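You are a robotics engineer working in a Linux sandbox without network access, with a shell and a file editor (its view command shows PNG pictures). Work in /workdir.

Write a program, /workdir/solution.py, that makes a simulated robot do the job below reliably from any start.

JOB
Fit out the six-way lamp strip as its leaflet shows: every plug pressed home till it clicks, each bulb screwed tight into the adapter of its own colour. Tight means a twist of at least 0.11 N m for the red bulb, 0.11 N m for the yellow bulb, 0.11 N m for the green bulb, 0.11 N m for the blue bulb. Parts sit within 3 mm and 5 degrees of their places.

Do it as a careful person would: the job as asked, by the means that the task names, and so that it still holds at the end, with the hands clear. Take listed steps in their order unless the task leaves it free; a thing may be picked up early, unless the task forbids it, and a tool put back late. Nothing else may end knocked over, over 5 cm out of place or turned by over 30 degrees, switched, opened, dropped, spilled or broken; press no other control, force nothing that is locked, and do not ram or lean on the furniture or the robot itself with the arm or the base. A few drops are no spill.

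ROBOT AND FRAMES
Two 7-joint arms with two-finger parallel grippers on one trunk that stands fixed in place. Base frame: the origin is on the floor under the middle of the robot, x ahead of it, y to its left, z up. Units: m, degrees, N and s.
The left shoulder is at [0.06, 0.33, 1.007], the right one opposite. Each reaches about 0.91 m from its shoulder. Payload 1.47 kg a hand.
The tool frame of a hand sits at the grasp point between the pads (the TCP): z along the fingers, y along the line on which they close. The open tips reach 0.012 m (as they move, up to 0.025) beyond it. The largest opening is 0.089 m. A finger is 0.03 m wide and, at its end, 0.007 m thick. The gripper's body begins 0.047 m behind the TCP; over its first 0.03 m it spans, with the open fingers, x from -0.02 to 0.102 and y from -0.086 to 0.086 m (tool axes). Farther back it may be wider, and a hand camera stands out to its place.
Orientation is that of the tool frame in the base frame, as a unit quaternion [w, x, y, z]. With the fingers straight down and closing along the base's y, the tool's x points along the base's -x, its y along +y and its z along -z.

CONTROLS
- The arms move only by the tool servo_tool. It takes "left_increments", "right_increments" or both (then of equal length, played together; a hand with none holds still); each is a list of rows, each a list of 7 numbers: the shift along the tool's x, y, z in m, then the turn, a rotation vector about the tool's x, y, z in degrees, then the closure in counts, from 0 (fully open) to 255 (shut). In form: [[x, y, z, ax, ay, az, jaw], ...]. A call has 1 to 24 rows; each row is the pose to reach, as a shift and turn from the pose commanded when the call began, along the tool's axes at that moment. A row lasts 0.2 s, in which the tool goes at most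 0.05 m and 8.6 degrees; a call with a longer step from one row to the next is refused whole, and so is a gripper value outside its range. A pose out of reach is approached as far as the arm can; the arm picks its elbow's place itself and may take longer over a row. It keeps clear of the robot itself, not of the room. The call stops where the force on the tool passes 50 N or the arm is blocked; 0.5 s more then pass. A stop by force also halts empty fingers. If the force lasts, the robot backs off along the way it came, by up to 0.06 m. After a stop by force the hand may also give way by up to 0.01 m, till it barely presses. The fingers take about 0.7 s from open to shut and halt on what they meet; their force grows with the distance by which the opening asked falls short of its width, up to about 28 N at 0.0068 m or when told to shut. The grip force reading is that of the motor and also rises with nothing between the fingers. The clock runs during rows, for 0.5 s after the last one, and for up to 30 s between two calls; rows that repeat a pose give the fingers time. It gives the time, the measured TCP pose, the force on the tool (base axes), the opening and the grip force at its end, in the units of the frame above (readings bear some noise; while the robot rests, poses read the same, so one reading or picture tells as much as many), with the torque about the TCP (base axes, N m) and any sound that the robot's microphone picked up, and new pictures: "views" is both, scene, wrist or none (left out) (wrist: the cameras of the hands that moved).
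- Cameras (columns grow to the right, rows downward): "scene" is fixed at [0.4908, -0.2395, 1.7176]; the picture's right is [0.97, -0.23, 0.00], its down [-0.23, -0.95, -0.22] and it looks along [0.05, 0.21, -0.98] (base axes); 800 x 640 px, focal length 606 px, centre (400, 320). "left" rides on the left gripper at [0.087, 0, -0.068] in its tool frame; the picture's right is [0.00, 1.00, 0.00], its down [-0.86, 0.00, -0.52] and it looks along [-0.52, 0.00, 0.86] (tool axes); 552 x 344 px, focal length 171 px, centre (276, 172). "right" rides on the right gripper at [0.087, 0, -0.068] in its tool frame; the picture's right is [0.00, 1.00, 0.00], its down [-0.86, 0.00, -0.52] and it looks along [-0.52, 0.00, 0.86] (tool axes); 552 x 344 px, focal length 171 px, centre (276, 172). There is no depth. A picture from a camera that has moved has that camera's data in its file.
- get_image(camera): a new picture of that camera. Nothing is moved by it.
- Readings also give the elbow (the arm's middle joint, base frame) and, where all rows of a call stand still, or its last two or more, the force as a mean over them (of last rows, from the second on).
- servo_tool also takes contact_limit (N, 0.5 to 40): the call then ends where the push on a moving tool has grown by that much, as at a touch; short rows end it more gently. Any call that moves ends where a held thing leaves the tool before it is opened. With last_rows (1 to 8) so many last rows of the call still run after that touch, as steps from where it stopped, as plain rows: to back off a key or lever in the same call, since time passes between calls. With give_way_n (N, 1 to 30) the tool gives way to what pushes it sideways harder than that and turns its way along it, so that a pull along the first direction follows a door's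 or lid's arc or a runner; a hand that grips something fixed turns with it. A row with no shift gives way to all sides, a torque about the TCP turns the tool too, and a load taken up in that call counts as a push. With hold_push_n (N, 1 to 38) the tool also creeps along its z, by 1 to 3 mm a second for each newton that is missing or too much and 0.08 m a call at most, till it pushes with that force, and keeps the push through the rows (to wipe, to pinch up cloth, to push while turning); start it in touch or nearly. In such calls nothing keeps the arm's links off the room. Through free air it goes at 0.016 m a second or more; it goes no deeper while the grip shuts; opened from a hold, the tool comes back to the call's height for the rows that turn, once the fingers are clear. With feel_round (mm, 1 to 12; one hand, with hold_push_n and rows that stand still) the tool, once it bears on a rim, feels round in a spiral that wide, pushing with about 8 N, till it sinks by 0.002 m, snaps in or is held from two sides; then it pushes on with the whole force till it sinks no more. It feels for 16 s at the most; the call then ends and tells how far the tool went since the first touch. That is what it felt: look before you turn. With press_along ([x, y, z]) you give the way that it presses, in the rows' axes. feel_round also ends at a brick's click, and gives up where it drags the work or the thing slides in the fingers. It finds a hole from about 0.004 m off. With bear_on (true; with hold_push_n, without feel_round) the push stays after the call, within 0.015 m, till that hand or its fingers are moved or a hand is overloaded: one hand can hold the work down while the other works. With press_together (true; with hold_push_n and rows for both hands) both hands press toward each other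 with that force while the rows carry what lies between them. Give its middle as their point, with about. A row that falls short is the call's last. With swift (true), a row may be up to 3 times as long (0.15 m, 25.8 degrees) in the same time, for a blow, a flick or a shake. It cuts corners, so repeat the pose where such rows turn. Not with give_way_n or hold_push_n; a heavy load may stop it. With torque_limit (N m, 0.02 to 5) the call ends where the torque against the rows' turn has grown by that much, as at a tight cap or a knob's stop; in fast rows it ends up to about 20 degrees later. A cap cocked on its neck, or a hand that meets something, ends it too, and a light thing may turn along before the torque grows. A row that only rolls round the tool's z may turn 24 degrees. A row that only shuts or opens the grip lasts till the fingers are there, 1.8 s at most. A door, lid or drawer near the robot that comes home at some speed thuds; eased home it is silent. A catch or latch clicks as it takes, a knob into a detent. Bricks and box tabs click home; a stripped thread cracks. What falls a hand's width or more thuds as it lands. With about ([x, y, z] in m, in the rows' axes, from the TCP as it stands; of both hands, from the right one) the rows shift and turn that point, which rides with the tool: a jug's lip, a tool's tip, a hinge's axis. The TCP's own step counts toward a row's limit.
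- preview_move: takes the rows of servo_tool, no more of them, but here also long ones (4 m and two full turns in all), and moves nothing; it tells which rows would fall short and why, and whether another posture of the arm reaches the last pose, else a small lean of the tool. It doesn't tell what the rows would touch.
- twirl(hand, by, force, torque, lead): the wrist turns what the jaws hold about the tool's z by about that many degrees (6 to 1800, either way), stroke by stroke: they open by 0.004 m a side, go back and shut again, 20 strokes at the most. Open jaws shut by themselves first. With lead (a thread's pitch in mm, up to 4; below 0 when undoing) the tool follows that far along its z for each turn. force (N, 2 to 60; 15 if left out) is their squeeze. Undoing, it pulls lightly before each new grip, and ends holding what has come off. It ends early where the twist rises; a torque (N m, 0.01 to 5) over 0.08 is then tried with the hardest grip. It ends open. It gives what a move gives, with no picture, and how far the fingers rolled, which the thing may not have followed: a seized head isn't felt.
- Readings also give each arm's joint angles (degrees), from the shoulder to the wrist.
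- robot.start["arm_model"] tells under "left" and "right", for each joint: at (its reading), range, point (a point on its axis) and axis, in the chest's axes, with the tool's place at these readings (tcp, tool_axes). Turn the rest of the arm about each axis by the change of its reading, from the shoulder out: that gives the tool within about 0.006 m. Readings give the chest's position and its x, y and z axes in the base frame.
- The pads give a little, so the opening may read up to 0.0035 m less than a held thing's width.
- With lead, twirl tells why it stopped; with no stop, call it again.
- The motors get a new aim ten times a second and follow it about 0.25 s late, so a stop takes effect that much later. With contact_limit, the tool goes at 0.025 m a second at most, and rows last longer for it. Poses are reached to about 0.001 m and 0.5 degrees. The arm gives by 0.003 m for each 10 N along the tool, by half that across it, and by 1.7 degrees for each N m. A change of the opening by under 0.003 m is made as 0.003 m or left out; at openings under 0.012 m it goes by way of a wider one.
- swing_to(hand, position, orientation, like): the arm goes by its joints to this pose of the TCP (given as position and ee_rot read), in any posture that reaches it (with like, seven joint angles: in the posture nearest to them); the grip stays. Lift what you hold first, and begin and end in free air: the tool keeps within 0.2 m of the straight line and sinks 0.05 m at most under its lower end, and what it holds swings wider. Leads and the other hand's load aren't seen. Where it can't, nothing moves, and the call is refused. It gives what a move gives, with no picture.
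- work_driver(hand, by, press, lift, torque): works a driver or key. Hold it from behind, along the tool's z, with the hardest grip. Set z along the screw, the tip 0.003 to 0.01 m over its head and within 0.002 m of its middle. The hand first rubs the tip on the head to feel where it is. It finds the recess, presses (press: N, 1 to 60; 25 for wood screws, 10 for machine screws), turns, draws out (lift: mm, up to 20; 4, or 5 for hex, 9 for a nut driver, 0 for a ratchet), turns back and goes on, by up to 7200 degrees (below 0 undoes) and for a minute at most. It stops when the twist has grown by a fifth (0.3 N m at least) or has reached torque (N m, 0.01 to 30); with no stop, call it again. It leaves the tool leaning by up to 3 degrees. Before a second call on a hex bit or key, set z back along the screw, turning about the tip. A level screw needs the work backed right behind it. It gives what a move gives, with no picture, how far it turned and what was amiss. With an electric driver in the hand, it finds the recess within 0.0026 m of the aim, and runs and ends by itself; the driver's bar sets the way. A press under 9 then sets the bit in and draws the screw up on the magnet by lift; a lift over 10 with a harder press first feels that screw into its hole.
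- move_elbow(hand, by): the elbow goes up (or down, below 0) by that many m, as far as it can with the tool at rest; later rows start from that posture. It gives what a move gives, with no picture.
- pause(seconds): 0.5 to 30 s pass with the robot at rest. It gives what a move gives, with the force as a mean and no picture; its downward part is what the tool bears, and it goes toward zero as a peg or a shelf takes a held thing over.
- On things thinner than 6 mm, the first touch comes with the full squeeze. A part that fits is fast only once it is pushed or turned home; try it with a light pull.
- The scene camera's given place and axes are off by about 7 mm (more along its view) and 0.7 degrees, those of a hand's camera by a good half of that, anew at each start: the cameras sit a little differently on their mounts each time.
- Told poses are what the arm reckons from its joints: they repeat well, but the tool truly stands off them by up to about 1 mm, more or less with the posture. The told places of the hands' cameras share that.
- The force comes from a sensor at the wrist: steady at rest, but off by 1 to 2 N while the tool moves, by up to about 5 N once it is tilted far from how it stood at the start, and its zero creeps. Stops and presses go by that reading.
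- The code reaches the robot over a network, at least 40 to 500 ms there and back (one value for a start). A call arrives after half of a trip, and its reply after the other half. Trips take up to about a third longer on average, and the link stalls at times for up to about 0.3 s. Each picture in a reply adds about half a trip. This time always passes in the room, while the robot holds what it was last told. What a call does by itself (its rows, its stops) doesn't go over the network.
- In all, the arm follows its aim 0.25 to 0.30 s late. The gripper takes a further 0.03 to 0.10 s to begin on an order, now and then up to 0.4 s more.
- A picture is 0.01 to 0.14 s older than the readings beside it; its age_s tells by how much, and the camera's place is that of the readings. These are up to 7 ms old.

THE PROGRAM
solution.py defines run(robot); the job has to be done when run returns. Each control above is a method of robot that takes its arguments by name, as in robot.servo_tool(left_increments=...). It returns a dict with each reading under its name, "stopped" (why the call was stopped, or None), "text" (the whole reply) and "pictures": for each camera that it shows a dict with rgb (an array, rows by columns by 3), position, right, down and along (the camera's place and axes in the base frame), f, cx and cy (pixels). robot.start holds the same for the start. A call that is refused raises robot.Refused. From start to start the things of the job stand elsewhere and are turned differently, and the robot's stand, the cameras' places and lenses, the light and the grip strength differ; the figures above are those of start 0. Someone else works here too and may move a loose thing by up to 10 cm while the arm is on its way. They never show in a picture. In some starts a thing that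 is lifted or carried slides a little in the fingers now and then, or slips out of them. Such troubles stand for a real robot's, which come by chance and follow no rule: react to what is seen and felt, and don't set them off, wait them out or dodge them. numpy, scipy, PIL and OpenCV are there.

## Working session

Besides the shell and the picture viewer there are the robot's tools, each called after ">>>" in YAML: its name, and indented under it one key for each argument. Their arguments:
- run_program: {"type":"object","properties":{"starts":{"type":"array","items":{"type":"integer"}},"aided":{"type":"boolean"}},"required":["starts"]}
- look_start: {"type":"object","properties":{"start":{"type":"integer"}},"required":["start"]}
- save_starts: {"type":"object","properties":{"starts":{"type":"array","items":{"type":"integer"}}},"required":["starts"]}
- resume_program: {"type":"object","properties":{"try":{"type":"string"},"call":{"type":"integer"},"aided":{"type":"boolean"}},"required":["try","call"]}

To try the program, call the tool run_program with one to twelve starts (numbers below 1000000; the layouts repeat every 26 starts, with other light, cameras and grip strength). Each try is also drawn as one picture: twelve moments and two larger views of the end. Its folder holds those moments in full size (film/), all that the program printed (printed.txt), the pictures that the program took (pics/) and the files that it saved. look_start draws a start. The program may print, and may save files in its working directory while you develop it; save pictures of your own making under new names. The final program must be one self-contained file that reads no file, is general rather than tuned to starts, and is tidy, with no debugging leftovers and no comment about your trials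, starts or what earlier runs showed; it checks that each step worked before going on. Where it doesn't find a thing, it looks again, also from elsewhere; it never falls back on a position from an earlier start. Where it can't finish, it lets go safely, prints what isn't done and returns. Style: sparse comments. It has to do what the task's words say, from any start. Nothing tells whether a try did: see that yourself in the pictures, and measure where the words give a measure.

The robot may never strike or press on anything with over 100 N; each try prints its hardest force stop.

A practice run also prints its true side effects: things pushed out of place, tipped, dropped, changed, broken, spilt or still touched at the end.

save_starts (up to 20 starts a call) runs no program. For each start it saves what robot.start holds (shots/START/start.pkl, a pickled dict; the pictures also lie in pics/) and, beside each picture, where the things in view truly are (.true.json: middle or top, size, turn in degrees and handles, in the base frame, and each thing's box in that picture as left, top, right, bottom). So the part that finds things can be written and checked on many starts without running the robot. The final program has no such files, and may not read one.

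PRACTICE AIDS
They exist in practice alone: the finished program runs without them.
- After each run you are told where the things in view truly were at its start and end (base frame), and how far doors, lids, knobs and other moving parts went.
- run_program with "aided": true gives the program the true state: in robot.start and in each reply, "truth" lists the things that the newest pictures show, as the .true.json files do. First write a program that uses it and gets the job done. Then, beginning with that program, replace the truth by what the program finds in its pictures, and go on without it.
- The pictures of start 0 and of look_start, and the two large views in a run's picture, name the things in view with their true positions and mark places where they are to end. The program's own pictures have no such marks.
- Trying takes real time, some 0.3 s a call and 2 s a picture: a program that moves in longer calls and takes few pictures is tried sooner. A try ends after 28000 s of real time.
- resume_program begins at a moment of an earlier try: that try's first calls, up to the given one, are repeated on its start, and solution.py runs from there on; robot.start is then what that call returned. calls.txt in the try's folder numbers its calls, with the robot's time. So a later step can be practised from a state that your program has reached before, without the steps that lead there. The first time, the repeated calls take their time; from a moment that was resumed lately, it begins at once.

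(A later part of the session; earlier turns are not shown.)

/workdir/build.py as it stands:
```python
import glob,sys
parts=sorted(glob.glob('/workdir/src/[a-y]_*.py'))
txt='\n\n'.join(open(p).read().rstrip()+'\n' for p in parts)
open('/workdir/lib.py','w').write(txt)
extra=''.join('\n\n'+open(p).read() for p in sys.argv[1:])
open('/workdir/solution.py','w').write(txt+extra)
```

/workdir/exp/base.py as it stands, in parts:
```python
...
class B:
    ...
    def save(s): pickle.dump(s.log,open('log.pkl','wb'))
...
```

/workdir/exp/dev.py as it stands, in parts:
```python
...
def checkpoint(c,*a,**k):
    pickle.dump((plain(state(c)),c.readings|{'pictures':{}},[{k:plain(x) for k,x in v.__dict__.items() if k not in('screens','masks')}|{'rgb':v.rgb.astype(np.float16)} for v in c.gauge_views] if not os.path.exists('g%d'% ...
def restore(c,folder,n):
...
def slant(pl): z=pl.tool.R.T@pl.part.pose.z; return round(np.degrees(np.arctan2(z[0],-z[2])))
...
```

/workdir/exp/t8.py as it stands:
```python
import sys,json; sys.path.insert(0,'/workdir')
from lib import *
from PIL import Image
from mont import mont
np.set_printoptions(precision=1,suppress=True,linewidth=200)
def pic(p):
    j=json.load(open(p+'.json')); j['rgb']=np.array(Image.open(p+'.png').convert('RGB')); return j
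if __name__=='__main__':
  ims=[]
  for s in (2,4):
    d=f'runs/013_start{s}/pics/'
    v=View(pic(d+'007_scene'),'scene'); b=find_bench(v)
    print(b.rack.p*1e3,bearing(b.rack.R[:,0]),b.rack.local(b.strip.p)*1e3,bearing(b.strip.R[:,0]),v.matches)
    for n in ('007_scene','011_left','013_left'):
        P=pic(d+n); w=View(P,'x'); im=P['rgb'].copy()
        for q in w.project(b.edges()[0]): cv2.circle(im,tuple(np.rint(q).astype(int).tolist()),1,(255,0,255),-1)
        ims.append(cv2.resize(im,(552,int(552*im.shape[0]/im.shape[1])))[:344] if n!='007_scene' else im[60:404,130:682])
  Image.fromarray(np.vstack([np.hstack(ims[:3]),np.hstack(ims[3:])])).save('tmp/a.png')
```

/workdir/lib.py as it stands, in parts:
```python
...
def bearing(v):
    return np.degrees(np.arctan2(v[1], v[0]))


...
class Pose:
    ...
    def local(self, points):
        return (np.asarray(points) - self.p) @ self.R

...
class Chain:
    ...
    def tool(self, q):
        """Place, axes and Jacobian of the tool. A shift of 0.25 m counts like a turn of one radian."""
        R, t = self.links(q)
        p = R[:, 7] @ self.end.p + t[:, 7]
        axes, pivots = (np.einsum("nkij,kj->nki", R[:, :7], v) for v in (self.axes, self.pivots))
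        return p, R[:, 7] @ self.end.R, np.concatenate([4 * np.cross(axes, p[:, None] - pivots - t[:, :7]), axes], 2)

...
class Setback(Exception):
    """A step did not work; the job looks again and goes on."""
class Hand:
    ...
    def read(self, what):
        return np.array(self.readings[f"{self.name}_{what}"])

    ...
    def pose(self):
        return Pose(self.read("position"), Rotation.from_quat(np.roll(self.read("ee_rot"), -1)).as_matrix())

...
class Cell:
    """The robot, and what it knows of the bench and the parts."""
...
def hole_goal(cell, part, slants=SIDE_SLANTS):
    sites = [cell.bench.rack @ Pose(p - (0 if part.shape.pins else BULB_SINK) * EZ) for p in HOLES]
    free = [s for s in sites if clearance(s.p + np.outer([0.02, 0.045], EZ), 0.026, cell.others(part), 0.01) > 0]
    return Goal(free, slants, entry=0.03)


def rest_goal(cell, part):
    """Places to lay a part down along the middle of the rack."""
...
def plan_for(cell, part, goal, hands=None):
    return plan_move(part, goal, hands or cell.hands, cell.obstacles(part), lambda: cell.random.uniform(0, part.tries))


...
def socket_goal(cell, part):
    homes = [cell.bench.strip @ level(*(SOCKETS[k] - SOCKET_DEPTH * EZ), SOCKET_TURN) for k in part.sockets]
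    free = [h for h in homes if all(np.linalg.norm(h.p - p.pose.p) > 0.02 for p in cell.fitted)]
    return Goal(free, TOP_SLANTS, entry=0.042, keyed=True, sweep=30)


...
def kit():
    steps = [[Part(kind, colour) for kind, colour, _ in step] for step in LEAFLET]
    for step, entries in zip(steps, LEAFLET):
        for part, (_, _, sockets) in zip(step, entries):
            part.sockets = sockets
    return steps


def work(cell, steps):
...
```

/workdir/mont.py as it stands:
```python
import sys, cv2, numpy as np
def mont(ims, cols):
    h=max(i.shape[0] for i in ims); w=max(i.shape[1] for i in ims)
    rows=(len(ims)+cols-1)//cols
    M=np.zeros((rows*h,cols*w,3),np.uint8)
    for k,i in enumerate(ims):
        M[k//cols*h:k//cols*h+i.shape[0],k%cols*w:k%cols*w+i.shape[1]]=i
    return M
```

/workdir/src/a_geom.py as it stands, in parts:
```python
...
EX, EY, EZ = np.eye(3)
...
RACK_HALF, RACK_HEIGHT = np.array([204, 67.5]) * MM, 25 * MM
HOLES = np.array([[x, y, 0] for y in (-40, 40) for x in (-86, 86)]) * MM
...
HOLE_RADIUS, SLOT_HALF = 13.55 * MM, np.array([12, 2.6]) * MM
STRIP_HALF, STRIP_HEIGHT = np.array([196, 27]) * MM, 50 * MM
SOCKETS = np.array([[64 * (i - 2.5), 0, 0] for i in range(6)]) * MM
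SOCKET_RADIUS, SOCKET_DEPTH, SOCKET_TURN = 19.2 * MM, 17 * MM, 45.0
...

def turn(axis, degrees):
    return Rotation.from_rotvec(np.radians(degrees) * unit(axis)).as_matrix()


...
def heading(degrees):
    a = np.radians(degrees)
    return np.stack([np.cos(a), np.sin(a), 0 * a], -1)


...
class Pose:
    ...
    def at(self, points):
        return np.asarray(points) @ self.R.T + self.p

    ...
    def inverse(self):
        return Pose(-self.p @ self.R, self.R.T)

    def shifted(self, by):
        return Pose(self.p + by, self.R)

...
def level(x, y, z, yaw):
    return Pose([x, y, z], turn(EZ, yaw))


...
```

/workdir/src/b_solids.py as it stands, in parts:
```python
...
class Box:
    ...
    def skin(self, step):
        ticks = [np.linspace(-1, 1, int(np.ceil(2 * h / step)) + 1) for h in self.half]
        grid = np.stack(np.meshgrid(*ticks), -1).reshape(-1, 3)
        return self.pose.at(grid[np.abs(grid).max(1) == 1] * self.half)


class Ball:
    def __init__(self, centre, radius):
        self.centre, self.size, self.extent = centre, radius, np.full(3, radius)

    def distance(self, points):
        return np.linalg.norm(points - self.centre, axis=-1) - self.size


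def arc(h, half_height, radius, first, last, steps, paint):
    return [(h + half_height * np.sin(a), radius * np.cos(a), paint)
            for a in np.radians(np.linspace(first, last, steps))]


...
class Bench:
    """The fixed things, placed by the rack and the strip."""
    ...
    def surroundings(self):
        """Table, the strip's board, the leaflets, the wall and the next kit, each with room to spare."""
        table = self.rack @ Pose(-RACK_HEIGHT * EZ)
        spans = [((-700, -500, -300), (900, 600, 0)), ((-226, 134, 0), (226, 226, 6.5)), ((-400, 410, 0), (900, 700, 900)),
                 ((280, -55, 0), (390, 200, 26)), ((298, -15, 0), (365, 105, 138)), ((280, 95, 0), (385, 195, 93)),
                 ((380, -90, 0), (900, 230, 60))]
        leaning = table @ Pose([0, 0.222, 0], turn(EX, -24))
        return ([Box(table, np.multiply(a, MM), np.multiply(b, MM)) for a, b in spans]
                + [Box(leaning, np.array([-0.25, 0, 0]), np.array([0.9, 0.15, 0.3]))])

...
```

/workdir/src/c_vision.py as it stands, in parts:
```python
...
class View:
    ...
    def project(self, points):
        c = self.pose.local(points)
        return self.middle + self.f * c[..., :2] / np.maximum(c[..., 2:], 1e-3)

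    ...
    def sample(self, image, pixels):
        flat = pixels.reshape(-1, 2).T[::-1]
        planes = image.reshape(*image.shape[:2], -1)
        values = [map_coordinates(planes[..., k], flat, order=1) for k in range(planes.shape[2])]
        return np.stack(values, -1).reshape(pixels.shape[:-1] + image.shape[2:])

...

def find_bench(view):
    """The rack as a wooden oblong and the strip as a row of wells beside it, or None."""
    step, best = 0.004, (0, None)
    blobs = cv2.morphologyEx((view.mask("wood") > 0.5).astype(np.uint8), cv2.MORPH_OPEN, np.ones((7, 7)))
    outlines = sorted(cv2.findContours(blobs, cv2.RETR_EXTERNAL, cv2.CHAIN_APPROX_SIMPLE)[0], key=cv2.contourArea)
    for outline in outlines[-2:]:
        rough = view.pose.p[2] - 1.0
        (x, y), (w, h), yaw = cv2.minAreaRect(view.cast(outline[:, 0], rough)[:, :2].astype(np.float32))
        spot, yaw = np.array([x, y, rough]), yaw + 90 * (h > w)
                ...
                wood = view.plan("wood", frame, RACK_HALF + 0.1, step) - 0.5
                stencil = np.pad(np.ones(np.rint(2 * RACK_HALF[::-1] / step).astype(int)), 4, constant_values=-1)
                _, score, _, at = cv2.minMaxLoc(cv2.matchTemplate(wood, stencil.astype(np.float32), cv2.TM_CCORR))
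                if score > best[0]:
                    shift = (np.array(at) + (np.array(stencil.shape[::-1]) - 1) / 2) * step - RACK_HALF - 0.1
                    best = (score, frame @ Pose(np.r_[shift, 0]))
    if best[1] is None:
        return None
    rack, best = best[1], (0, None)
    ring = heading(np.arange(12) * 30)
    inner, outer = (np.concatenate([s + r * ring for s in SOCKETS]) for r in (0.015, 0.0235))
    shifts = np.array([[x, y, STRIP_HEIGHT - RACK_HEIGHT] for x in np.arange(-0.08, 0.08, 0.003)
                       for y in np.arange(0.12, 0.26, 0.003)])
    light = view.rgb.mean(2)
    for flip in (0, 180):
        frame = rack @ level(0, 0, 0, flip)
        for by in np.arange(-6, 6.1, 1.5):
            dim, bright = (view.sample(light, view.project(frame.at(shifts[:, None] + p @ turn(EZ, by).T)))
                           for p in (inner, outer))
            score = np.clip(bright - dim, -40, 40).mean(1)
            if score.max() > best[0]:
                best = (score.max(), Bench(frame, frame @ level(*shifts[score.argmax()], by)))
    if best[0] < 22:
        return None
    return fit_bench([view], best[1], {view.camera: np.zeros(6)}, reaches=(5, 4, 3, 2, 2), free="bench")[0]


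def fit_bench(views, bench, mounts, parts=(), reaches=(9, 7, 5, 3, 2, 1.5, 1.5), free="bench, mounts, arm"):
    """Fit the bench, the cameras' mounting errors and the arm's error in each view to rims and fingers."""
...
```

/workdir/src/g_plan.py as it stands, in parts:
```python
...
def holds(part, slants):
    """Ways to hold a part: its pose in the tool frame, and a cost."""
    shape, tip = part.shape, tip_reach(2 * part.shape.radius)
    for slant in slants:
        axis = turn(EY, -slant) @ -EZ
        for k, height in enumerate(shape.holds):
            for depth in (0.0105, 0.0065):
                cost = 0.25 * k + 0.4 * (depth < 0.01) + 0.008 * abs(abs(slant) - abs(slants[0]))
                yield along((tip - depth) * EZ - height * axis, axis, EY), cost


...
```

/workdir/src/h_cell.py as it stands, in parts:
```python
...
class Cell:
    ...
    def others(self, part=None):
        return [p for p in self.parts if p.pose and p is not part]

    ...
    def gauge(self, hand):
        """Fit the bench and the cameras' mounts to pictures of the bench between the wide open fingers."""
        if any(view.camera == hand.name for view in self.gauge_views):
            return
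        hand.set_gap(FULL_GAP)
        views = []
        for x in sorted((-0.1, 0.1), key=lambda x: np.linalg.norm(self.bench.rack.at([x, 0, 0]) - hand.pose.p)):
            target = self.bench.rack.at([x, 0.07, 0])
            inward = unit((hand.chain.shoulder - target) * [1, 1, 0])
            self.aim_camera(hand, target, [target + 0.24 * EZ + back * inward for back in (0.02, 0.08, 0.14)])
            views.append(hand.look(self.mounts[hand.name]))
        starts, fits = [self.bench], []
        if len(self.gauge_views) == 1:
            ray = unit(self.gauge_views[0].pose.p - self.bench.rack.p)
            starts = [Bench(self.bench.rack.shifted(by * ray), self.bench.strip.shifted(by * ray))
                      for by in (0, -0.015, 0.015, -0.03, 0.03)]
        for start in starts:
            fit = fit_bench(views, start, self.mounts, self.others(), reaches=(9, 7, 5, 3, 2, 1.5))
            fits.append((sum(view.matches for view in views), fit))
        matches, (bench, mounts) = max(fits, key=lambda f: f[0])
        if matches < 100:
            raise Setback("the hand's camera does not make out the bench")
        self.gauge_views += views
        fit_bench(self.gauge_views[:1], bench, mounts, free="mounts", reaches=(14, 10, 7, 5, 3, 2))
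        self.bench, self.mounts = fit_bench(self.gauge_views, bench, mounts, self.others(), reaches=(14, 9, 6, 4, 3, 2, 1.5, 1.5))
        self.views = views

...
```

View /workdir/tmp/a.png

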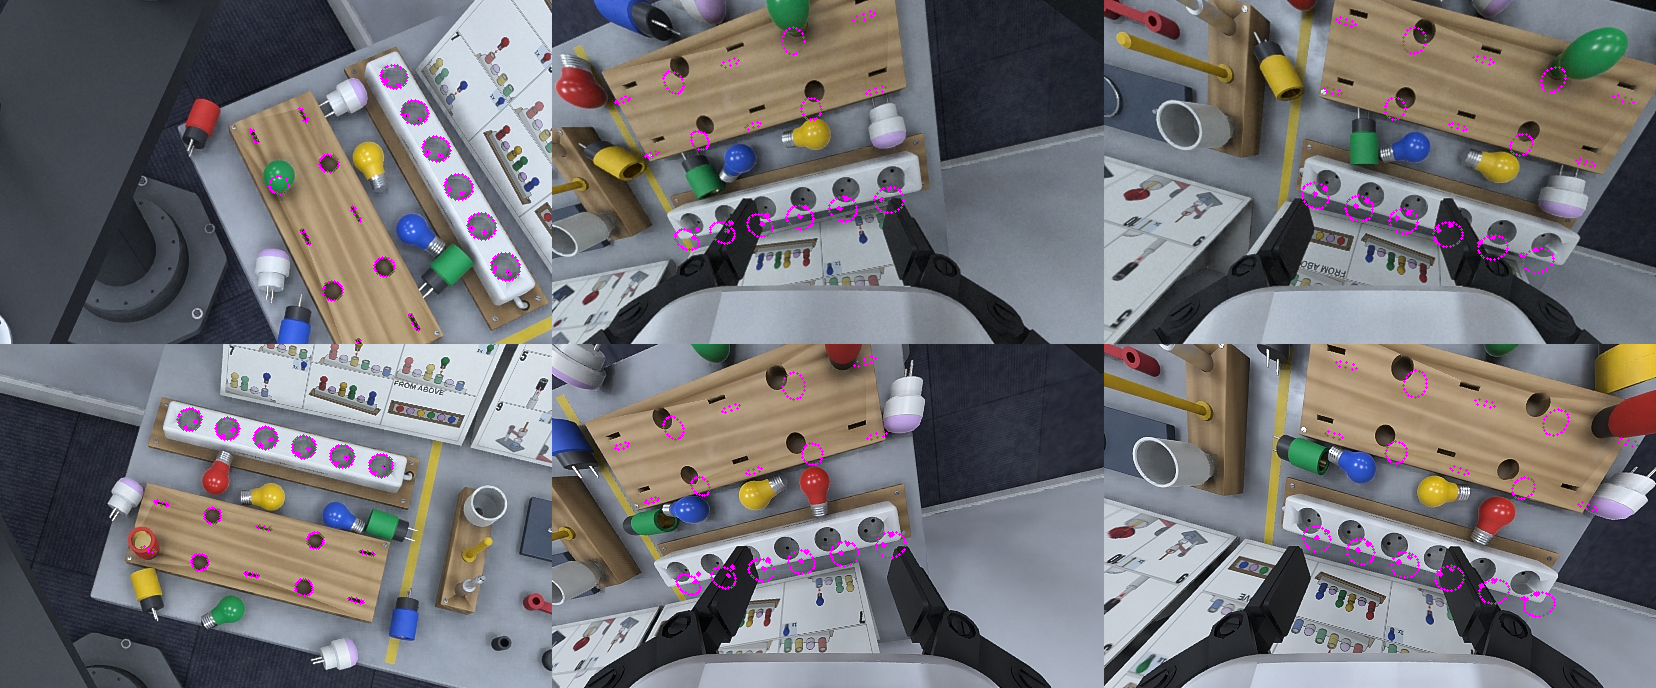

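```bash
cd /workdir; python3 - <<'E'
import re
p='src/c_vision.py'; s=open(p).read()
old=s[s.index("    rack, best = best[1], (0, None)\n"):s.index("    if best[0] < 22:")]
new='''    rack, best = best[1], (0, None)
    shifts = grid(np.arange(-0.08, 0.08, 0.003), np.arange(0.12, 0.26, 0.003), [STRIP_HEIGHT - RACK_HEIGHT])
    for flip in (0, 180):
        frame = rack @ level(0, 0, 0, flip)
        for by in np.arange(-6, 6.1, 1.5):
            score = well_contrast(view, frame.at(shifts[:, None] + SOCKETS @ turn(EZ, by).T), SOCKET_RADIUS)
            if score.max() > best[0]:
                best = (score.max(), Bench(frame, frame @ level(*shifts[score.argmax()], by)))
'''
s=s.replace(old,new)
s=s.replace('''def find_bench(view):''','''def well_contrast(view, centres, radius):
    """For each row of centres, how much darker the picture is within the radius than just outside."""
    ring, light = heading(np.arange(12) * 30), view.rgb.mean(2)
    dim, bright = (view.sample(light, view.project(centres[:, :, None] + (radius + by) * ring)) for by in (-0.004, 0.004))
    return np.clip(bright - dim, -40, 40).mean((1, 2))


def shift_bench(views, bench):
    """Slide a roughly known bench to where its holes and sockets show best."""
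    across = np.arange(-0.06, 0.061, 0.004)
    shifts = grid(across, across, np.arange(-0.04, 0.041, 0.008))
    score = sum(well_contrast(view, shifts[:, None] + centres, radius) for view in views for centres, radius in
                ((bench.rack.at(HOLES), HOLE_RADIUS), (bench.strip.at(SOCKETS), SOCKET_RADIUS)))
    return Bench(*(frame.shifted(shifts[score.argmax()]) for frame in (bench.rack, bench.strip)))


def find_bench(view):''')
open(p,'w').write(s)
p='src/a_geom.py'; s=open(p).read()
s=s.replace('''def turn(axis, degrees):''','''def grid(*ticks):
    return np.stack(np.meshgrid(*ticks), -1).reshape(-1, len(ticks))


def turn(axis, degrees):''')
open(p,'w').write(s)
p='src/b_solids.py'; s=open(p).read()
s=s.replace('''        ticks = [np.linspace(-1, 1, int(np.ceil(2 * h / step)) + 1) for h in self.half]
        grid = np.stack(np.meshgrid(*ticks), -1).reshape(-1, 3)
        return self.pose.at(grid[np.abs(grid).max(1) == 1] * self.half)''','''        points = grid(*(np.linspace(-1, 1, int(np.ceil(2 * h / step)) + 1) for h in self.half))
        return self.pose.at(points[np.abs(points).max(1) == 1] * self.half)''')
s=s[:s.index("class Ball:")]+s[s.index("def arc("):]
open(p,'w').write(s)
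p='src/h_cell.py'; s=open(p).read()
old=s[s.index("        starts, fits = [self.bench], []"):s.index("        self.gauge_views += views")]
new='''        bench = shift_bench(views, self.bench) if len(self.gauge_views) == 1 else self.bench
        bench, mounts = fit_bench(views, bench, self.mounts, self.others(), reaches=(9, 7, 5, 3, 2, 1.5))
        if sum(view.matches for view in views) < 100:
            raise Setback("the hand's camera does not make out the bench")
'''
s=s.replace(old,new)
s=s.replace("reaches=(14, 10, 7, 5, 3, 2))","reaches=(24, 18, 14, 10, 7, 5, 3, 2))")
open(p,'w').write(s)
E
grep -n "Ball" src/*.py; python3 build.py; cat > exp/t9.py <<'E'
from t8 import *
import time,pickle
st=pickle.load(open('shots/0/start.pkl','rb'))
H=Hand(type('R',(),{'start':st}),'left',st)
for s in (2,4):
    d=f'runs/013_start{s}/pics/'
    v=View(pic(d+'007_scene'),'scene'); b=find_bench(v)
    vs=[View(pic(d+n),'left',to_tool=H.lens.inverse(),gap=0.0888) for n in ('011_left','013_left')]
    t=time.time(); b=shift_bench(vs,b); print(b.rack.p*1e3,time.time()-t)
    m={c:np.zeros(6) for c in('left','right','scene')}
    b,m=fit_bench(vs,b,m,reaches=(9,7,5,3,2,1.5)); print(b.rack.p*1e3,[x.matches for x in vs])
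    _,m=fit_bench([v],b,m,free='mounts',reaches=(24,18,14,10,7,5,3,2)); print(v.matches,m['scene']*1e3)
E
cd exp && cd .. && PYTHONPATH=$PYTHONPATH:exp python3 exp/t9.py
```

```text
src/e_arm.py:3:# Balls round the links at zero angles: the joint they follow, ahead of and above the shoulder, radius.
[473.4  -0.3 741.3] 0.34329938888549805
[469.4   3.4 754. ] [217, 249]
309 [ -4.1   1.5   3.8   4.  -19.9  -4.4]
[505.8  35.7 750.3] 0.2951662540435791
[505.1  39.3 754.1] [266, 275]
311 [  1.1   3.4   4.3 -19.3  10.6  -2.6]
```

```bash
cd /workdir; cat > exp/off.py <<'E'
import sys,json,pickle,time,os; sys.path.insert(0,'/workdir')
exec(open('/workdir/lib.py').read()); exec(open('/workdir/exp/dev.py').read())
from PIL import Image
from mont import mont
class Fake:
    def __init__(s,st): s.start=st
def load(folder,n):
    k=int(folder.split('start')[1]); st=pickle.load(open(f'/workdir/shots/{k if k<32 else k%26}/start.pkl','rb'))
    steps=kit(); c=Cell(Fake(st),sum(steps,[])); restore(c,'/workdir/runs/'+folder,n); return c,steps
def show(pl): return f'{pl.hand.name[0]} c{pl.cost:.1f} sl{slant(pl)} ro{np.degrees(np.arcsin(pl.tool.R[2,1])):.0f} op{pl.opening*1e3:.0f}' if pl else 'NONE'
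def pics(folder):
    f=open(f'/workdir/runs/{folder}/pics.pkl','rb'); out=[]
    while True:
        try: out.append(pickle.load(f))
        except EOFError: return out
E
cat > exp/t10.py <<'E'
from off import *
for f,n in (('012_start0',11),('013_start1',10),('013_start3',11),('013_start5',11),('013_start6',11)):
    c,steps=load(f,n); print(f)
    for p in c.parts:
        t=time.time()
        if p.upright: r=show(plan_for(c,p,socket_goal(c,p))) if p.shape.pins else 'up'
        else: r=show(plan_for(c,p,hole_goal(c,p)))+' | '+show(plan_for(c,p,rest_goal(c,p)))
        print('  ',p.name,np.rint(c.bench.rack.local(p.centre)*1e3),round(bearing(c.bench.rack.R.T@p.pose.z)),r,f'{time.time()-t:.1f}s')
E
python3 exp/t10.py
```

```text
012_start0
   night light [-227.   93.   -1.] 66 l c3.2 sl74 ro10 op55 | l c2.0 sl78 ro20 op55 1.4s
   night light [261.   2.  -1.] -5 NONE | NONE 1.2s
   red adapter [-38.  91.  -3.] -85 l c5.2 sl82 ro-20 op46 | l c1.1 sl-90 ro-10 op53 1.3s
   yellow adapter [-0. 40. 42.] -4 l c0.3 sl0 ro1 op53 1.0s
   green adapter [235.  80.  -3.] 101 l c5.6 sl82 ro20 op46 | l c4.5 sl-78 ro-20 op46 1.4s
   blue adapter [190. -89.  -3.] 175 NONE | NONE 1.0s
   red bulb [ 109. -101.   -2.] 165 l c4.4 sl82 ro20 op53 | l c2.4 sl-90 ro-20 op53 0.6s
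   yellow bulb [-94. 122.   2.] 86 l c4.2 sl74 ro10 op50 | r c3.1 sl-90 ro-20 op50 0.9s
   green bulb [-85. -91.  -2.] 168 l c5.4 sl82 ro20 op57 | l c3.8 sl-78 ro-20 op57 0.4s
   blue bulb [90. 93. -2.] -34 NONE | NONE 0.6s
013_start1
   night light [ 129. -115.    0.] -136 r c7.6 sl82 ro30 op52 | r c2.9 sl-102 ro-20 op52 0.7s
   night light [-151.   93.    0.] -153 NONE | NONE 0.5s
   red adapter [-172.  -40.   43.] 15 r c0.7 sl0 ro1 op53 0.5s
   yellow adapter [-139. -110.   -3.] -5 l c2.4 sl74 ro-10 op53 | l c1.6 sl90 ro-10 op53 2.1s
   green adapter [146. 100.  -6.] 7 NONE | r c4.4 sl90 ro10 op46 0.6s
   blue adapter [235. -37.  -5.] 103 NONE | NONE 0.6s
   red bulb [ 73. -95.  -1.] -6 NONE | NONE 0.3s
   yellow bulb [ 25. 108.  -2.] 6 r c5.9 sl74 ro0 op53 | r c3.0 sl78 ro0 op53 0.3s
   green bulb [ -35. -131.   -1.] -154 l c1.7 sl58 ro0 op57 | r c1.1 sl102 ro0 op57 1.5s
   blue bulb [234.  31.  -1.] -141 NONE | NONE 0.3s
013_start3
   night light [-224.   99.    0.] 88 r c1.4 sl66 ro0 op59 | r c0.8 sl90 ro0 op59 1.5s
   night light [205. 102.   0.] -57 r c4.8 sl74 ro-10 op52 | r c1.9 sl90 ro-10 op52 1.4s
   red adapter [-233.  -72.   -3.] -79 l c4.2 sl74 ro-20 op46 | r c3.3 sl-78 ro20 op49 0.8s
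   yellow adapter [ 0. 40. 42.] -9 r c0.7 sl0 ro0 op53 1.0s
   green adapter [ 19. 109.  -4.] -176 NONE | r c2.6 sl-114 ro-10 op46 1.2s
   blue adapter [-100.  -96.   -4.] 162 NONE | NONE 0.6s
   red bulb [277. -45.  -4.] -7 NONE | NONE 0.5s
   yellow bulb [-84. 112.  -2.] -176 r c3.2 sl66 ro10 op50 | r c2.8 sl66 ro10 op50 0.7s
   green bulb [-86. -41.  34.] -44 up 0.0s
   blue bulb [ 154. -102.   -1.] 174 r c2.7 sl82 ro20 op57 | r c2.6 sl-90 ro-20 op50 0.6s
013_start5
   night light [168.  94.   0.] -70 r c2.8 sl66 ro10 op52 | r c2.5 sl66 ro10 op52 1.4s
   night light [   8. -120.    0.] -64 r c1.0 sl-50 ro-0 op59 | r c0.5 sl-90 ro-10 op59 1.0s
   red adapter [-128. -116.   -3.] 163 r c1.0 sl58 ro0 op53 | r c0.6 sl-90 ro0 op53 0.8s
   yellow adapter [ 45. 110.  -4.] 35 r c2.4 sl74 ro-10 op49 | r c0.9 sl-90 ro10 op49 1.4s
   green adapter [-41.  92.  -2.] -94 NONE | r c4.0 sl-90 ro10 op46 1.2s
   blue adapter [262. -12.  -3.] -124 NONE | r c5.1 sl90 ro-30 op46 1.2s
   red bulb [-138.  116.   -5.] -178 r c6.9 sl74 ro20 op50 | r c4.1 sl78 ro20 op50 0.6s
   yellow bulb [ 147. -104.   -1.] -33 r c2.0 sl-50 ro10 op53 | r c2.6 sl-78 ro20 op57 0.7s
   green bulb [-232.  110.   -2.] 154 r c1.5 sl66 ro10 op57 | r c0.6 sl78 ro10 op57 0.7s
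   blue bulb [257. -77.  -1.] 91 r c1.1 sl66 ro10 op57 | r c0.7 sl78 ro10 op57 0.7s
013_start6
   night light [ 73. -95.  -0.] 170 l c4.5 sl82 ro20 op59 | l c2.3 sl-90 ro-20 op59 1.0s
   night light [-246.   94.   -1.] -173 r c1.1 sl58 ro0 op59 | r c0.6 sl-90 ro0 op59 1.0s
   red adapter [-52. -97.  -3.] 31 NONE | l c3.4 sl102 ro-20 op46 0.7s
   yellow adapter [226. 105.  -3.] 164 r c2.9 sl74 ro0 op49 | r c1.4 sl90 ro0 op49 1.8s
   green adapter [268.   2.  -4.] -55 NONE | NONE 1.2s
   blue adapter [172. -40.  43.] -145 r c0.9 sl12 ro-0 op53 1.2s
   red bulb [ 184. -102.   -1.] 145 l c4.9 sl66 ro20 op53 | r c2.0 sl114 ro10 op53 0.7s
   yellow bulb [-124.   96.   -2.] -165 NONE | NONE 0.4s
   green bulb [-219.  -91.   -1.] -77 l c2.3 sl50 ro-10 op57 | r c2.1 sl66 ro-20 op53 0.8s
   blue bulb [ 73. 111.  -1.] 173 r c4.0 sl66 ro10 op50 | r c2.8 sl-90 ro-10 op50 0.9s
```

```bash
cd /workdir; cat > exp/t11.py <<'E'
from off import *
seen={}
for f,n in (('013_start1',10),('013_start3',11),('013_start5',11),('013_start6',11),('012_start0',11)):
    c,steps=load(f,n)
    for r in pics(f):
        for t in r['truth'] or []:
            if 'bulb' not in t['name'] and 'night' not in t['name']:
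                seen.setdefault(t['name'],{})[f]=(np.rint(c.bench.rack.local(t['centre'])*1e3).tolist(),t['size'])
for k,v in seen.items(): print(k,list(v.values())[0][1],[x[0] for x in v.values()])
c,steps=load('013_start5',11)
def ortho(v,frame,xs,ys,z):
    x,y=np.meshgrid(xs,ys[::-1]); px=v.project(frame.at(np.stack([x,y,0*x+z],-1))).astype(np.float32)
    im=np.clip(cv2.remap(v.rgb,px,None,cv2.INTER_CUBIC),0,255).astype(np.uint8).copy()
    for a in range(int(xs[0]*1e3)//50*50,int(xs[-1]*1e3),50):
        i=int((a*1e-3-xs[0])/(xs[1]-xs[0])); cv2.line(im,(i,0),(i,8),(255,0,255),1); cv2.putText(im,str(a),(i,20),0,.35,(255,0,255))
    for a in range(int(ys[0]*1e3)//50*50,int(ys[-1]*1e3),50):
        i=int((ys[-1]-a*1e-3)/(xs[1]-xs[0])); cv2.line(im,(0,i),(8,i),(255,0,255),1); cv2.putText(im,str(a),(10,i),0,.35,(255,0,255))
    return im
ims=[ortho(c.gauge_views[0],c.bench.rack,np.arange(-.32,.55,.001),np.arange(-.2,.35,.001),-.025),ortho(c.gauge_views[2],c.bench.rack,np.arange(.1,.55,.001),np.arange(-.2,.35,.001),-.005)]
Image.fromarray(np.hstack(ims)).save('tmp/a.png')
E
PYTHONPATH=$PYTHONPATH:exp python3 exp/t11.py
```

```text
spacer sleeve [0.022, 0.021, 0.03] [[416.0, -50.0, -9.0]]
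```

View /workdir/tmp/a.png

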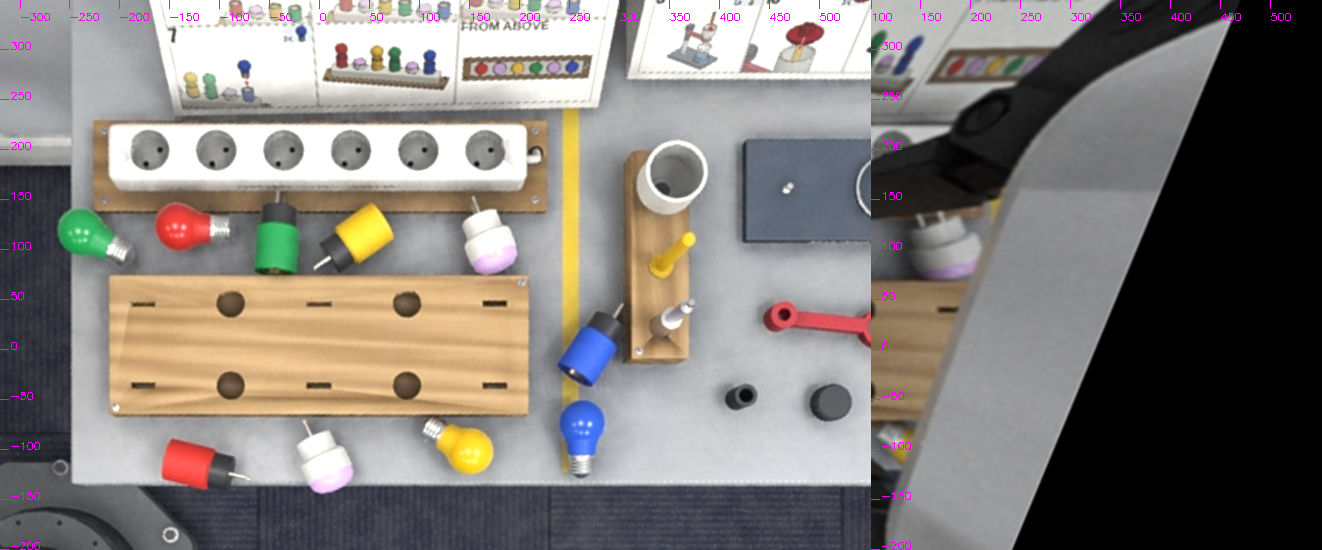

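```bash
cd /workdir; python3 - <<'E'
import json,glob
seen={}
for f in glob.glob('shots/*/pics/*.true.json'):
    j=json.load(open(f))
    for t in (j if isinstance(j,list) else j.get('things',j.get('truth'))):
        if 'bulb' not in t['name'] and 'night' not in t['name']: seen.setdefault(t['name'],set()).add((tuple(t['size']),t['centre'][2]))
for k,v in seen.items(): print(k,list(v)[:4])
E
```

```text
stand post [((0.02, 0.02, 0.132), 0.8)]
stopper rod [((0.023, 0.023, 0.105), 0.806)]
lamp strip leaflet [((0.42, 0.193, 0.265), 0.863)]
spacer sleeve [((0.022, 0.021, 0.03), 0.745)]
bean hopper [((0.056, 0.056, 0.085), 0.778)]
clamp knob [((0.036, 0.036, 0.021), 0.741)]
swing arm [((0.132, 0.038, 0.022), 0.741)]
hopper cover [((0.057, 0.057, 0.024), 0.742)]
```

```bash
cd /workdir; python3 - <<'E'
p='src/b_solids.py'; s=open(p).read()
old=s[s.index("                 ((280, -55, 0)"):s.index("        leaning =")]
new='''                 ((297, -18, 0), (363, 192, 26)), ((317, 2, 0), (343, 87, 139)), ((300, 115, 0), (360, 175, 94)),
                 ((398, -75, 0), (900, 230, 60))]
'''
s=s.replace(old,new); open(p,'w').write(s)
p='src/g_plan.py'; s=open(p).read()
s=s.replace('''            for depth in (0.0105, 0.0065):
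                cost = 0.25 * k + 0.4 * (depth < 0.01) + 0.008''','''            for depth, risk in ((0.0105, 0), (0.0065, 0.4), (0.003, 1.6)):
                cost = 0.25 * k + risk + 0.008''')
open(p,'w').write(s)
E
python3 build.py; PYTHONPATH=$PYTHONPATH:exp python3 exp/t10.py | awk '/NONE|c[4-9]\./ || /^01/'
```

```text
012_start0
   night light [261.   2.  -1.] -5 r c5.5 sl74 ro-30 op52 | r c4.7 sl-90 ro30 op55 2.1s
   red adapter [-38.  91.  -3.] -85 l c5.0 sl82 ro-20 op46 | l c1.1 sl-90 ro-10 op53 1.9s
   green adapter [235.  80.  -3.] 101 r c5.4 sl82 ro10 op46 | r c3.0 sl90 ro0 op46 2.5s
   blue adapter [190. -89.  -3.] 175 l c5.8 sl82 ro30 op46 | r c4.9 sl90 ro20 op53 1.8s
   yellow bulb [-94. 122.   2.] 86 l c4.1 sl74 ro10 op50 | r c3.1 sl-90 ro-20 op50 1.5s
   green bulb [-85. -91.  -2.] 168 l c4.1 sl82 ro20 op57 | l c2.8 sl-78 ro-20 op57 0.6s
   blue bulb [90. 93. -2.] -34 NONE | l c5.3 sl90 ro10 op57 0.9s
013_start1
   night light [ 129. -115.    0.] -136 r c6.2 sl82 ro30 op52 | r c2.9 sl-102 ro-20 op52 1.0s
   night light [-151.   93.    0.] -153 r c5.5 sl58 ro-20 op59 | r c3.9 sl90 ro-10 op52 0.8s
   green adapter [146. 100.  -6.] 7 r c6.5 sl74 ro0 op46 | r c4.4 sl90 ro10 op46 0.9s
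   blue adapter [235. -37.  -5.] 103 NONE | r c4.8 sl114 ro-20 op46 0.9s
   red bulb [ 73. -95.  -1.] -6 r c8.1 sl58 ro-20 op50 | l c4.4 sl90 ro-20 op57 0.6s
   yellow bulb [ 25. 108.  -2.] 6 r c4.5 sl66 ro0 op53 | r c3.0 sl78 ro0 op53 0.5s
   blue bulb [234.  31.  -1.] -141 r c5.2 sl66 ro19 op50 | r c5.5 sl66 ro19 op50 0.6s
013_start3
   red adapter [-233.  -72.   -3.] -79 l c4.3 sl74 ro-20 op53 | r c2.9 sl-90 ro20 op53 2.0s
   green adapter [ 19. 109.  -4.] -176 NONE | r c2.7 sl-114 ro-10 op46 2.0s
   blue adapter [-100.  -96.   -4.] 162 l c6.3 sl82 ro30 op46 | l c5.1 sl90 ro30 op46 1.5s
013_start5
   green adapter [-41.  92.  -2.] -94 r c5.8 sl74 ro-20 op53 | r c3.3 sl-102 ro20 op49 1.9s
   red bulb [-138.  116.   -5.] -178 r c5.2 sl66 ro20 op50 | r c3.8 sl90 ro20 op50 1.0s
013_start6
   night light [ 73. -95.  -0.] 170 l c4.2 sl82 ro20 op59 | l c2.3 sl-90 ro-20 op59 1.7s
   red adapter [-52. -97.  -3.] 31 l c5.2 sl82 ro-30 op46 | l c3.4 sl102 ro-20 op46 1.4s
   green adapter [268.   2.  -4.] -55 NONE | NONE 1.6s
   red bulb [ 184. -102.   -1.] 145 l c4.0 sl66 ro20 op57 | r c2.0 sl-114 ro-10 op53 1.2s
   yellow bulb [-124.   96.   -2.] -165 NONE | NONE 0.6s
   blue bulb [ 73. 111.  -1.] 173 r c4.0 sl66 ro10 op50 | r c2.8 sl-90 ro-10 op50 1.1s
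```

```bash
cd /workdir; sed -i 's/^ANY_SLANTS = .*/ANY_SLANTS = (90, -90, 78, -78, 102, -102, 66, -66, 114, -114, 54, -54, 126, -126)/' src/g_plan.py
cat > exp/e8.py <<'E'
class Halt(BaseException): pass
def recover(cell): checkpoint(cell); raise Halt()
def ONWARD(cell,steps):
    try: work(cell,steps[:1]); checkpoint(cell)
    except Halt: pass
RESUME=('012_start0',11)
E
python3 build.py exp/dev.py exp/e8.py
```

```text
(no output)
```

>>> resume_program:
  try: "012_start0"
  call: 11
  aided: true

```text
start 0: the program ran to its end; ended at 161 s after 70 calls; force stops 0; side effects: none; picture: runs/014_start0/film.png
truly, at the start (base frame, m): dome night light middle [0.647, -0.169, 0.753], turned 40.0 degrees; dome night light middle [0.364, 0.224, 0.753], turned -158.0 degrees; red bulb adapter middle [0.521, 0.11, 0.75], turned 142.0 degrees; yellow bulb adapter middle [0.499, 0.032, 0.777], turned -45.0 degrees; green bulb adapter middle [0.682, -0.123, 0.75], turned -34.0 degrees; blue bulb adapter middle [0.555, -0.209, 0.75], turned -49.0 degrees; red bulb middle [0.484, -0.158, 0.749], turned -105.0 degrees; yellow bulb middle [0.478, 0.146, 0.753], turned -142.0 degrees; green bulb middle [0.355, -0.014, 0.749], turned -14.0 degrees; blue bulb middle [0.597, 0.022, 0.749], turned 145.0 degrees; lamp strip leaflet middle [0.71, 0.263, 0.863], turned -45.0 degrees; stand post middle [0.714, -0.219, 0.8], turned -45.0 degrees; stopper rod middle [0.755, -0.178, 0.806], turned -45.0 degrees
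truly, at the end (base frame, m): dome night light middle [0.502, -0.087, 0.773], turned 102.0 degrees; dome night light middle [0.531, 0.199, 0.781], turned 0.0 degrees; red bulb adapter middle [0.521, 0.11, 0.75], turned 142.0 degrees; yellow bulb adapter middle [0.499, 0.032, 0.777], turned -45.0 degrees; green bulb adapter middle [0.683, -0.123, 0.75], turned -37.0 degrees; blue bulb adapter middle [0.555, -0.209, 0.75], turned -49.0 degrees; red bulb middle [0.484, -0.158, 0.749], turned -105.0 degrees; yellow bulb middle [0.478, 0.146, 0.753], turned -142.0 degrees; green bulb middle [0.355, -0.014, 0.749], turned -14.0 degrees; blue bulb middle [0.597, 0.022, 0.749], turned 145.0 degrees; stand post middle [0.714, -0.219, 0.8], turned -45.0 degrees; stopper rod middle [0.755, -0.178, 0.806], turned -45.0 degrees; bean hopper middle [0.806, -0.127, 0.778], turned -45.0 degrees; spacer sleeve middle [0.728, -0.325, 0.745], turned -45.0 degrees; lamp strip leaflet middle [0.71, 0.263, 0.863], turned -45.0 degrees; clamp knob middle [0.788, -0.392, 0.741], turned -45.0 degrees
out of the arm's reach
```

```bash
cd /workdir; cut -c1-200 $(ls -d runs/* | tail -1)/log.txt
```

```text
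11 0 == checkpoint
11 0 plan stand_up night light left cost 3.21 slant 74 roll 10 open 55 2.5s
     12 28.3 l swing 0 [382.1 250.5 824.1] g 88.8 F [0.3, -0.1, -0.1] T [0.01, 0.04, 0.0] [  8 -10  10 155 -12  38 -94]
13 28  look 27 drift [ 0.1 -0.   0. ]
     14 31.3 l swing 0 [374.4 274.4 847.5] g 88.8 F [0.1, 0.1, -0.2] T [-0.03, 0.01, 0.0] [  40  -31  -45  166   -2   28 -151]
15 31  look 87 drift [-0.3 -0.3  0.1]
15 31  review night light [363.2 223.7 753.1] tilt 86 ERR [-0.8 -0.3  0.1] tilt 90 yaw -158.0 pins 112/-0
15 31  inspect night light [363.2 223.7 753.1] tilt 86 ERR [-0.8 -0.3  0.1] tilt 90 yaw -158.0 pins 156/84
15 31 plan stand_up night light left cost 2.47 slant -50 roll 0 open 59 0.9s
     16 34.5 l servo 1 [374.5 274.6 847.6] g 58.9 F [0.2, 0.1, -0.1] T [-0.02, 0.02, -0.01] 
     17 38.0 l swing 0 [416.  245.  847.8] g 58.9 F [0.2, -0.2, -0.1] T [0.01, 0.03, -0.02] [ -28   18   34  119    7   77 -154]
     18 39.2 l swing 0 [416.1 245.8 807.5] g 58.9 F [-0.1, 0.0, -0.4] T [-0.02, 0.02, 0.01] [ -26   24   32  120    4   72 -153]
19 39  look 60 drift [-0.1  0.1 -0.1]
19 39  review night light [363.4 223.9 752.9] tilt 87 ERR [-0.6 -0.1 -0.1] tilt 90 yaw -158.0 pins 150/85
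     20 43.3 l servo 12 ('contact_limit', 6) [389.2 234.3 767.2] g 58.9 F [0.0, -0.3, 0.0] T [0.03, 0.01, -0.04] 
     21 45.4 l servo 1 [389.3 234.4 767.3] g 46.7 F [0.0, -0.3, 0.1] T [0.03, 0.0, -0.03] 
     22 47.0 l servo 3 [389.7 234.  807.8] g 46.7 F [0.3, -0.4, -0.2] T [0.05, 0.01, -0.05] 
23 47  look 53 drift [-0.3  0.1 -0.1]
23 47  load [ 4.1 -0.  17.7] [-42.5   0.  -38.4] night light [363.8 223.5 794.3] tilt 84 ERR [-0.2 -0.5  0.3] tilt 90 yaw 113.0 pins 164/83
     24 50.8 l swing 0 [385.4  85.3 829.5] g 46.7 F [0.3, -0.3, -0.7] T [0.05, 0.07, -0.01] [ 32  34   7  96  -6  93 -57]
     25 52.4 l swing 0 [385.1  55.6 828.9] g 46.7 F [0.5, -0.6, -0.7] T [0.08, 0.08, 0.0] [ 44  38   2  90  -9  96 -37]
     26 53.9 l swing 0 [384.3  25.9 829.2] g 46.7 F [0.1, -0.2, -0.7] T [0.03, 0.03, -0.01] [ 55  43  -5  83 -12 100 -18]
27 54  look 8 drift [ 0.  0. -0.]
27 54  load [ 2.4  0.1 18.4] [-41.9   0.  -39.1] night light [380.   36.9 801.4] tilt 1 ERR [-1.   0.9  0.4] tilt 6 yaw -71.0 pins -75/-1
     28 57.2 l servo 18 ('contact_limit', 3) [384.9  24.4 818. ] g 46.7 F [0.0, -0.1, 0.2] T [0.06, 0.02, -0.01]  stopped in row 8 (left hand): the force on the tool changed by as much as was asked; t
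28 57  lower -> 18.8
     29 58.4 l servo 1 [384.9  24.4 822.1] g 46.7 F [0.1, -0.2, -0.8] T [0.06, 0.03, -0.02] 
     30 60.5 l servo 17 ('contact_limit', 3) [385.1  21.8 818.1] g 46.7 F [-0.1, -0.1, 0.2] T [0.05, 0.0, -0.03]  stopped in row 6 (left hand): the force on the tool changed by as much as was asked; t
30 60  lower -> 18.9
     31 61.7 l servo 1 [385.   22.2 822.5] g 46.7 F [-0.1, -0.4, -0.8] T [0.08, 0.02, -0.04] 
     32 64.9 l servo 17 ('contact_limit', 3) [384.8  27.  802.9] g 46.7 F [0.3, -0.2, 0.2] T [0.08, 0.05, 0.01]  stopped in row 11 (left hand): the force on the tool changed by as much as was asked; t
32 65  lower -> 3.7
     33 66.3 l servo 1 [384.8  27.  802.9] g 53.7 F [0.3, -0.2, -0.4] T [0.06, 0.05, 0.01] 
     34 67.9 l servo 3 [384.3  27.9 853.7] g 53.7 F [0.3, -0.5, -0.4] T [0.09, 0.04, -0.01] 
34 68 == checkpoint
34 68 plan plug_in night light left cost 0.72 slant 0 roll 0 open 59 0.8s
34 68 plan plug_in night light left cost 0.73 slant 0 roll 0 open 59 0.8s
     35 70.8 l servo 1 [384.3  27.9 853.7] g 58.3 F [0.4, -0.4, -0.6] T [0.1, 0.07, 0.01] 
     36 73.1 l swing 0 [380.7  35.8 847.2] g 58.3 F [0.1, 0.1, -0.3] T [0.0, 0.0, -0.01] [ 37   4   6 134   0  42 -77]
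37 73  look 73 drift [ 0.1 -0.  -0. ]
37 73  review night light [381.6  37.  771.5] tilt 0 ERR [ 0.6  0.  -1.5] tilt 0 yaw -71.0 pins -75/0
     38 77.3 l servo 12 ('contact_limit', 6) [381.2  37.6 797.3] g 58.3 F [0.1, 0.1, -0.2] T [-0.01, 0.02, 0.0] 
     39 79.2 l servo 1 [381.   37.7 797.3] g 46.7 F [0.1, 0.1, -0.1] T [-0.01, 0.01, 0.0] 
     40 80.8 l servo 3 [381.5  37.6 837. ] g 46.7 F [-0.1, -0.1, -0.7] T [0.0, -0.01, -0.01] 
41 81  look 72 drift [ 0.   0.1 -0. ]
41 81  load [ 0.5 -0.  10.6] [  1.   -0.  -57.3] night light [381.3  36.7 812.6] tilt 1 ERR [ 0.3 -0.3  0.6] tilt 0 yaw -71.0 pins -75/-0
     42 83.6 l swing 0 [491.6 159.3 845.1] g 46.7 F [0.0, -0.2, -0.6] T [0.03, 0.01, -0.01] [ 27   9  -5 127   2  44 -43]
     43 84.9 l swing 0 [528.  198.6 845.7] g 46.7 F [0.0, 0.1, -0.6] T [-0.01, -0.01, 0.0] [ 24  12  -9 124   4  44 -32]
44 85  look 124 drift [-0.5  0.3  0. ]
44 85  load [ 0.8 -0.1 10.2] [  1.3  -0.  -57.3] night light [528.9 198.4 821.7] tilt 0 ERR [-0.1 -0.6  0.7] tilt 1 yaw 4.0 pins 0/-0
     45 87.3 l servo 3 [528.3 198.3 826. ] g 46.7 F [0.0, 0.1, -0.5] T [-0.01, 0.01, 0.0] 
     46 89.2 l servo 10 ('contact_limit', 3) [528.7 198.2 823.2] g 46.7 F [0.1, 0.1, 0.0] T [-0.01, 0.03, 0.0]  stopped in row 5 (left hand): the force on the tool changed by as much as was asked; the
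46 89  lower -> 20.2
     47 92.9 l servo 18 ('hold_push_n', 5) ('torque_limit', 0.06) [529.2 199.1 818.5] g 46.7 F [-0.1, 0.2, 0.7] T [0.02, -0.02, 0.09]  stopped in row 14 (left hand): the torque grew by the amount aske
     48 95.5 l servo 8 ('hold_push_n', 26) [530.5 198.4 805.1] g 46.7 F [-6.8, 2.9, 25.7] T [-0.04, 0.05, 0.04]  heard: snap
     49 97.3 l servo 1 [531.3 198.4 805.1] g 54.3 F [-0.2, 0.1, -0.1] T [-0.01, -0.02, 0.0] 
     50 98.8 l servo 3 [526.5 199.5 841.4] g 54.3 F [0.0, 0.0, -0.4] T [0.0, 0.01, -0.01] 
50 99 == checkpoint
50 99 plan stand_up night light right cost 5.51 slant 74 roll -30 open 52 1.0s
     51 102.2 l swing 0 [ 298.6  429.9 1096.9] g 54.3 F [-0.2, 0.0, -0.3] T [0.0, 0.0, -0.01] [-21 -28  -3 120   2 104 -45]
     52 104.5 l swing 0 [  70.7  660.5 1096.5] g 54.3 F [0.0, -0.1, -0.4] T [0.02, 0.0, -0.01] [-78 -29  -7 122  -4  86 -56]
     53 107.5 r swing 0 [ 449.6 -254.6 1096.7] g 88.8 F [-0.7, 0.2, 0.4] T [-0.03, -0.12, 0.01] [ -16    2   23   92    5  106 -101]
     54 110.3 r swing 0 [611.2 -79.5 903.8] g 88.8 F [-1.0, 0.2, -0.5] T [-0.01, -0.14, -0.04] [  -1   30   24   91    6   59 -104]
     56 112.4 r swing 0 [494.8  82.2 905.5] g 88.8 F [-1.3, 0.6, -0.3] T [-0.06, -0.15, 0.0] [  12   33   33   88   -1   64 -109]
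57 112 gauge right [470.2   2.8 753.9] -45.04 [ -0.2 180.   25. ] [-1.2  0.  -1.6  0.9  1.6  0.6] [283, 216, 234, 152, 216] 0.7s
     58 116.3 r swing 0 [ 618.3 -177.3  857.9] g 88.8 F [0.4, -0.7, 0.3] T [0.11, 0.06, 0.0] [ 40  28 -24 103  -3  49 -40]
59 116  look 40 drift [-0.1  0.3 -0.1]
     60 120.7 r swing 0 [ 634.  -217.7  848.7] g 88.8 F [0.0, -0.4, -0.8] T [0.09, -0.04, 0.02] [   6   20    4  118   20   24 -132]
61 121  look 13 drift [ 0.  0. -0.]
61 121  review night light [ 648.1 -169.9  753.7] tilt 84 ERR [ 1.1 -0.9  0.7] tilt 90 yaw 40.0 pins 40/-0
61 121  inspect night light [ 648.1 -169.9  753.7] tilt 84 ERR [ 1.1 -0.9  0.7] tilt 90 yaw 40.0 pins 44/36
61 121 plan stand_up night light right cost 3.84 slant 74 roll -30 open 55 1.1s
     62 124.0 r servo 1 [ 634.  -217.7  848.7] g 54.8 F [0.0, -0.4, -0.8] T [0.09, -0.05, 0.02] 
     63 127.8 r swing 0 [ 642.8 -215.4  816. ] g 54.8 F [-0.4, 0.1, -1.2] T [0.07, -0.1, -0.03] [ 12  28  -7 112  56  35   6]
64 128  look 8 drift [0. 0. 0.]
64 128  review night light [ 648.1 -170.2  754.3] tilt 90 ERR [ 1.1 -1.2  1.3] tilt 90 yaw 40.0 pins 41/36
     65 132.3 r servo 12 ('contact_limit', 6) [ 656.1 -193.6  771.2] g 54.8 F [-0.9, 0.3, -1.0] T [0.04, -0.16, -0.08] 
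     66 134.2 r servo 1 [ 656.1 -193.9  771.3] g 46.7 F [-0.9, 0.2, -0.9] T [0.02, -0.15, -0.08] 
     67 135.8 r servo 3 [ 656.2 -194.6  810.4] g 46.7 F [-1.2, 0.5, -1.5] T [0.02, -0.19, -0.11] 
68 136  look 0 drift [-0.  0.  0.]
68 136  load [-6.9 -0.1 23.6] [ 55.4   0.  -14.7] night light [ 646.8 -168.8  792.4] tilt 91 ERR [-1.2  1.2  0.4] tilt 90 yaw 40.0 pins 41/36
     69 139.4 r swing 0 [ 569.1 -142.7  857. ] g 46.7 F [0.6, -0.7, -1.6] T [0.11, -0.05, 0.08] [ 55  17 -23 137  54 -13  17]
     70 141.6 r swing 0 [481.9 -89.2 857.5] g 46.7 F [1.2, -0.5, -2.1] T [0.06, -0.2, 0.1] [ 89  48 -37 152  40 -65  30]
     71 143.0 r swing 0 [481.7 -89.5 827.6] g 46.7 F [2.0, -0.3, -2.1] T [0.05, -0.15, 0.09] [ 86  55 -34 149  41 -67  33]
72 143  look 116 drift [-1.7  0.8 -0.6]
72 143  load [-5.3 -0.2 22.9] [ 55.4   0.  -14.5] night light [500.4 -86.9 802.6] tilt 0 ERR [ 0.4  0.1 -0.4] tilt 1 yaw 102.0 pins 105/0
     73 147.9 r servo 18 ('contact_limit', 3) [484.  -90.6 797.1] g 46.7 F [1.8, -0.3, -1.2] T [0.06, -0.17, 0.12]  stopped in row 16 (right hand): the force on the tool changed by as much as was aske
73 148  lower -> 0.8
     74 149.3 r servo 1 [484.  -90.7 797.1] g 53.7 F [1.6, -0.5, -1.5] T [0.06, -0.16, 0.11] 
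     75 150.8 r servo 3 [483.7 -90.  848.3] g 53.7 F [1.3, -0.2, -1.9] T [0.06, -0.23, 0.07] 
75 151 == checkpoint
75 151 plan plug_in night light left cost 1.35 slant 0 roll 0 open 59 3.2s
75 151 plan plug_in night light left cost 1.35 slant 0 roll 0 open 59 3.2s
     76 158.5 l servo 1 [  71.5  660.2 1096.4] g 59.7 F [-0.1, 0.2, -0.2] T [-0.05, -0.01, -0.01] 
76 158 REFUSED swing_to it found no way there; nothing moved
76 158 SETBACK the arm did not get through
76 158 REFUSED swing_to it found no way there; nothing moved
76 158 SETBACK the arm did not get through
76 158 REFUSED swing_to it found no way there; nothing moved
76 158 SETBACK the arm did not get through
76 158 REFUSED swing_to it found no way there; nothing moved
76 158 SETBACK the arm did not get through
76 158 REFUSED swing_to it found no way there; nothing moved
76 158 SETBACK the arm did not get through
76 158 SETBACK out of the arm's reach
76 158 == checkpoint
```

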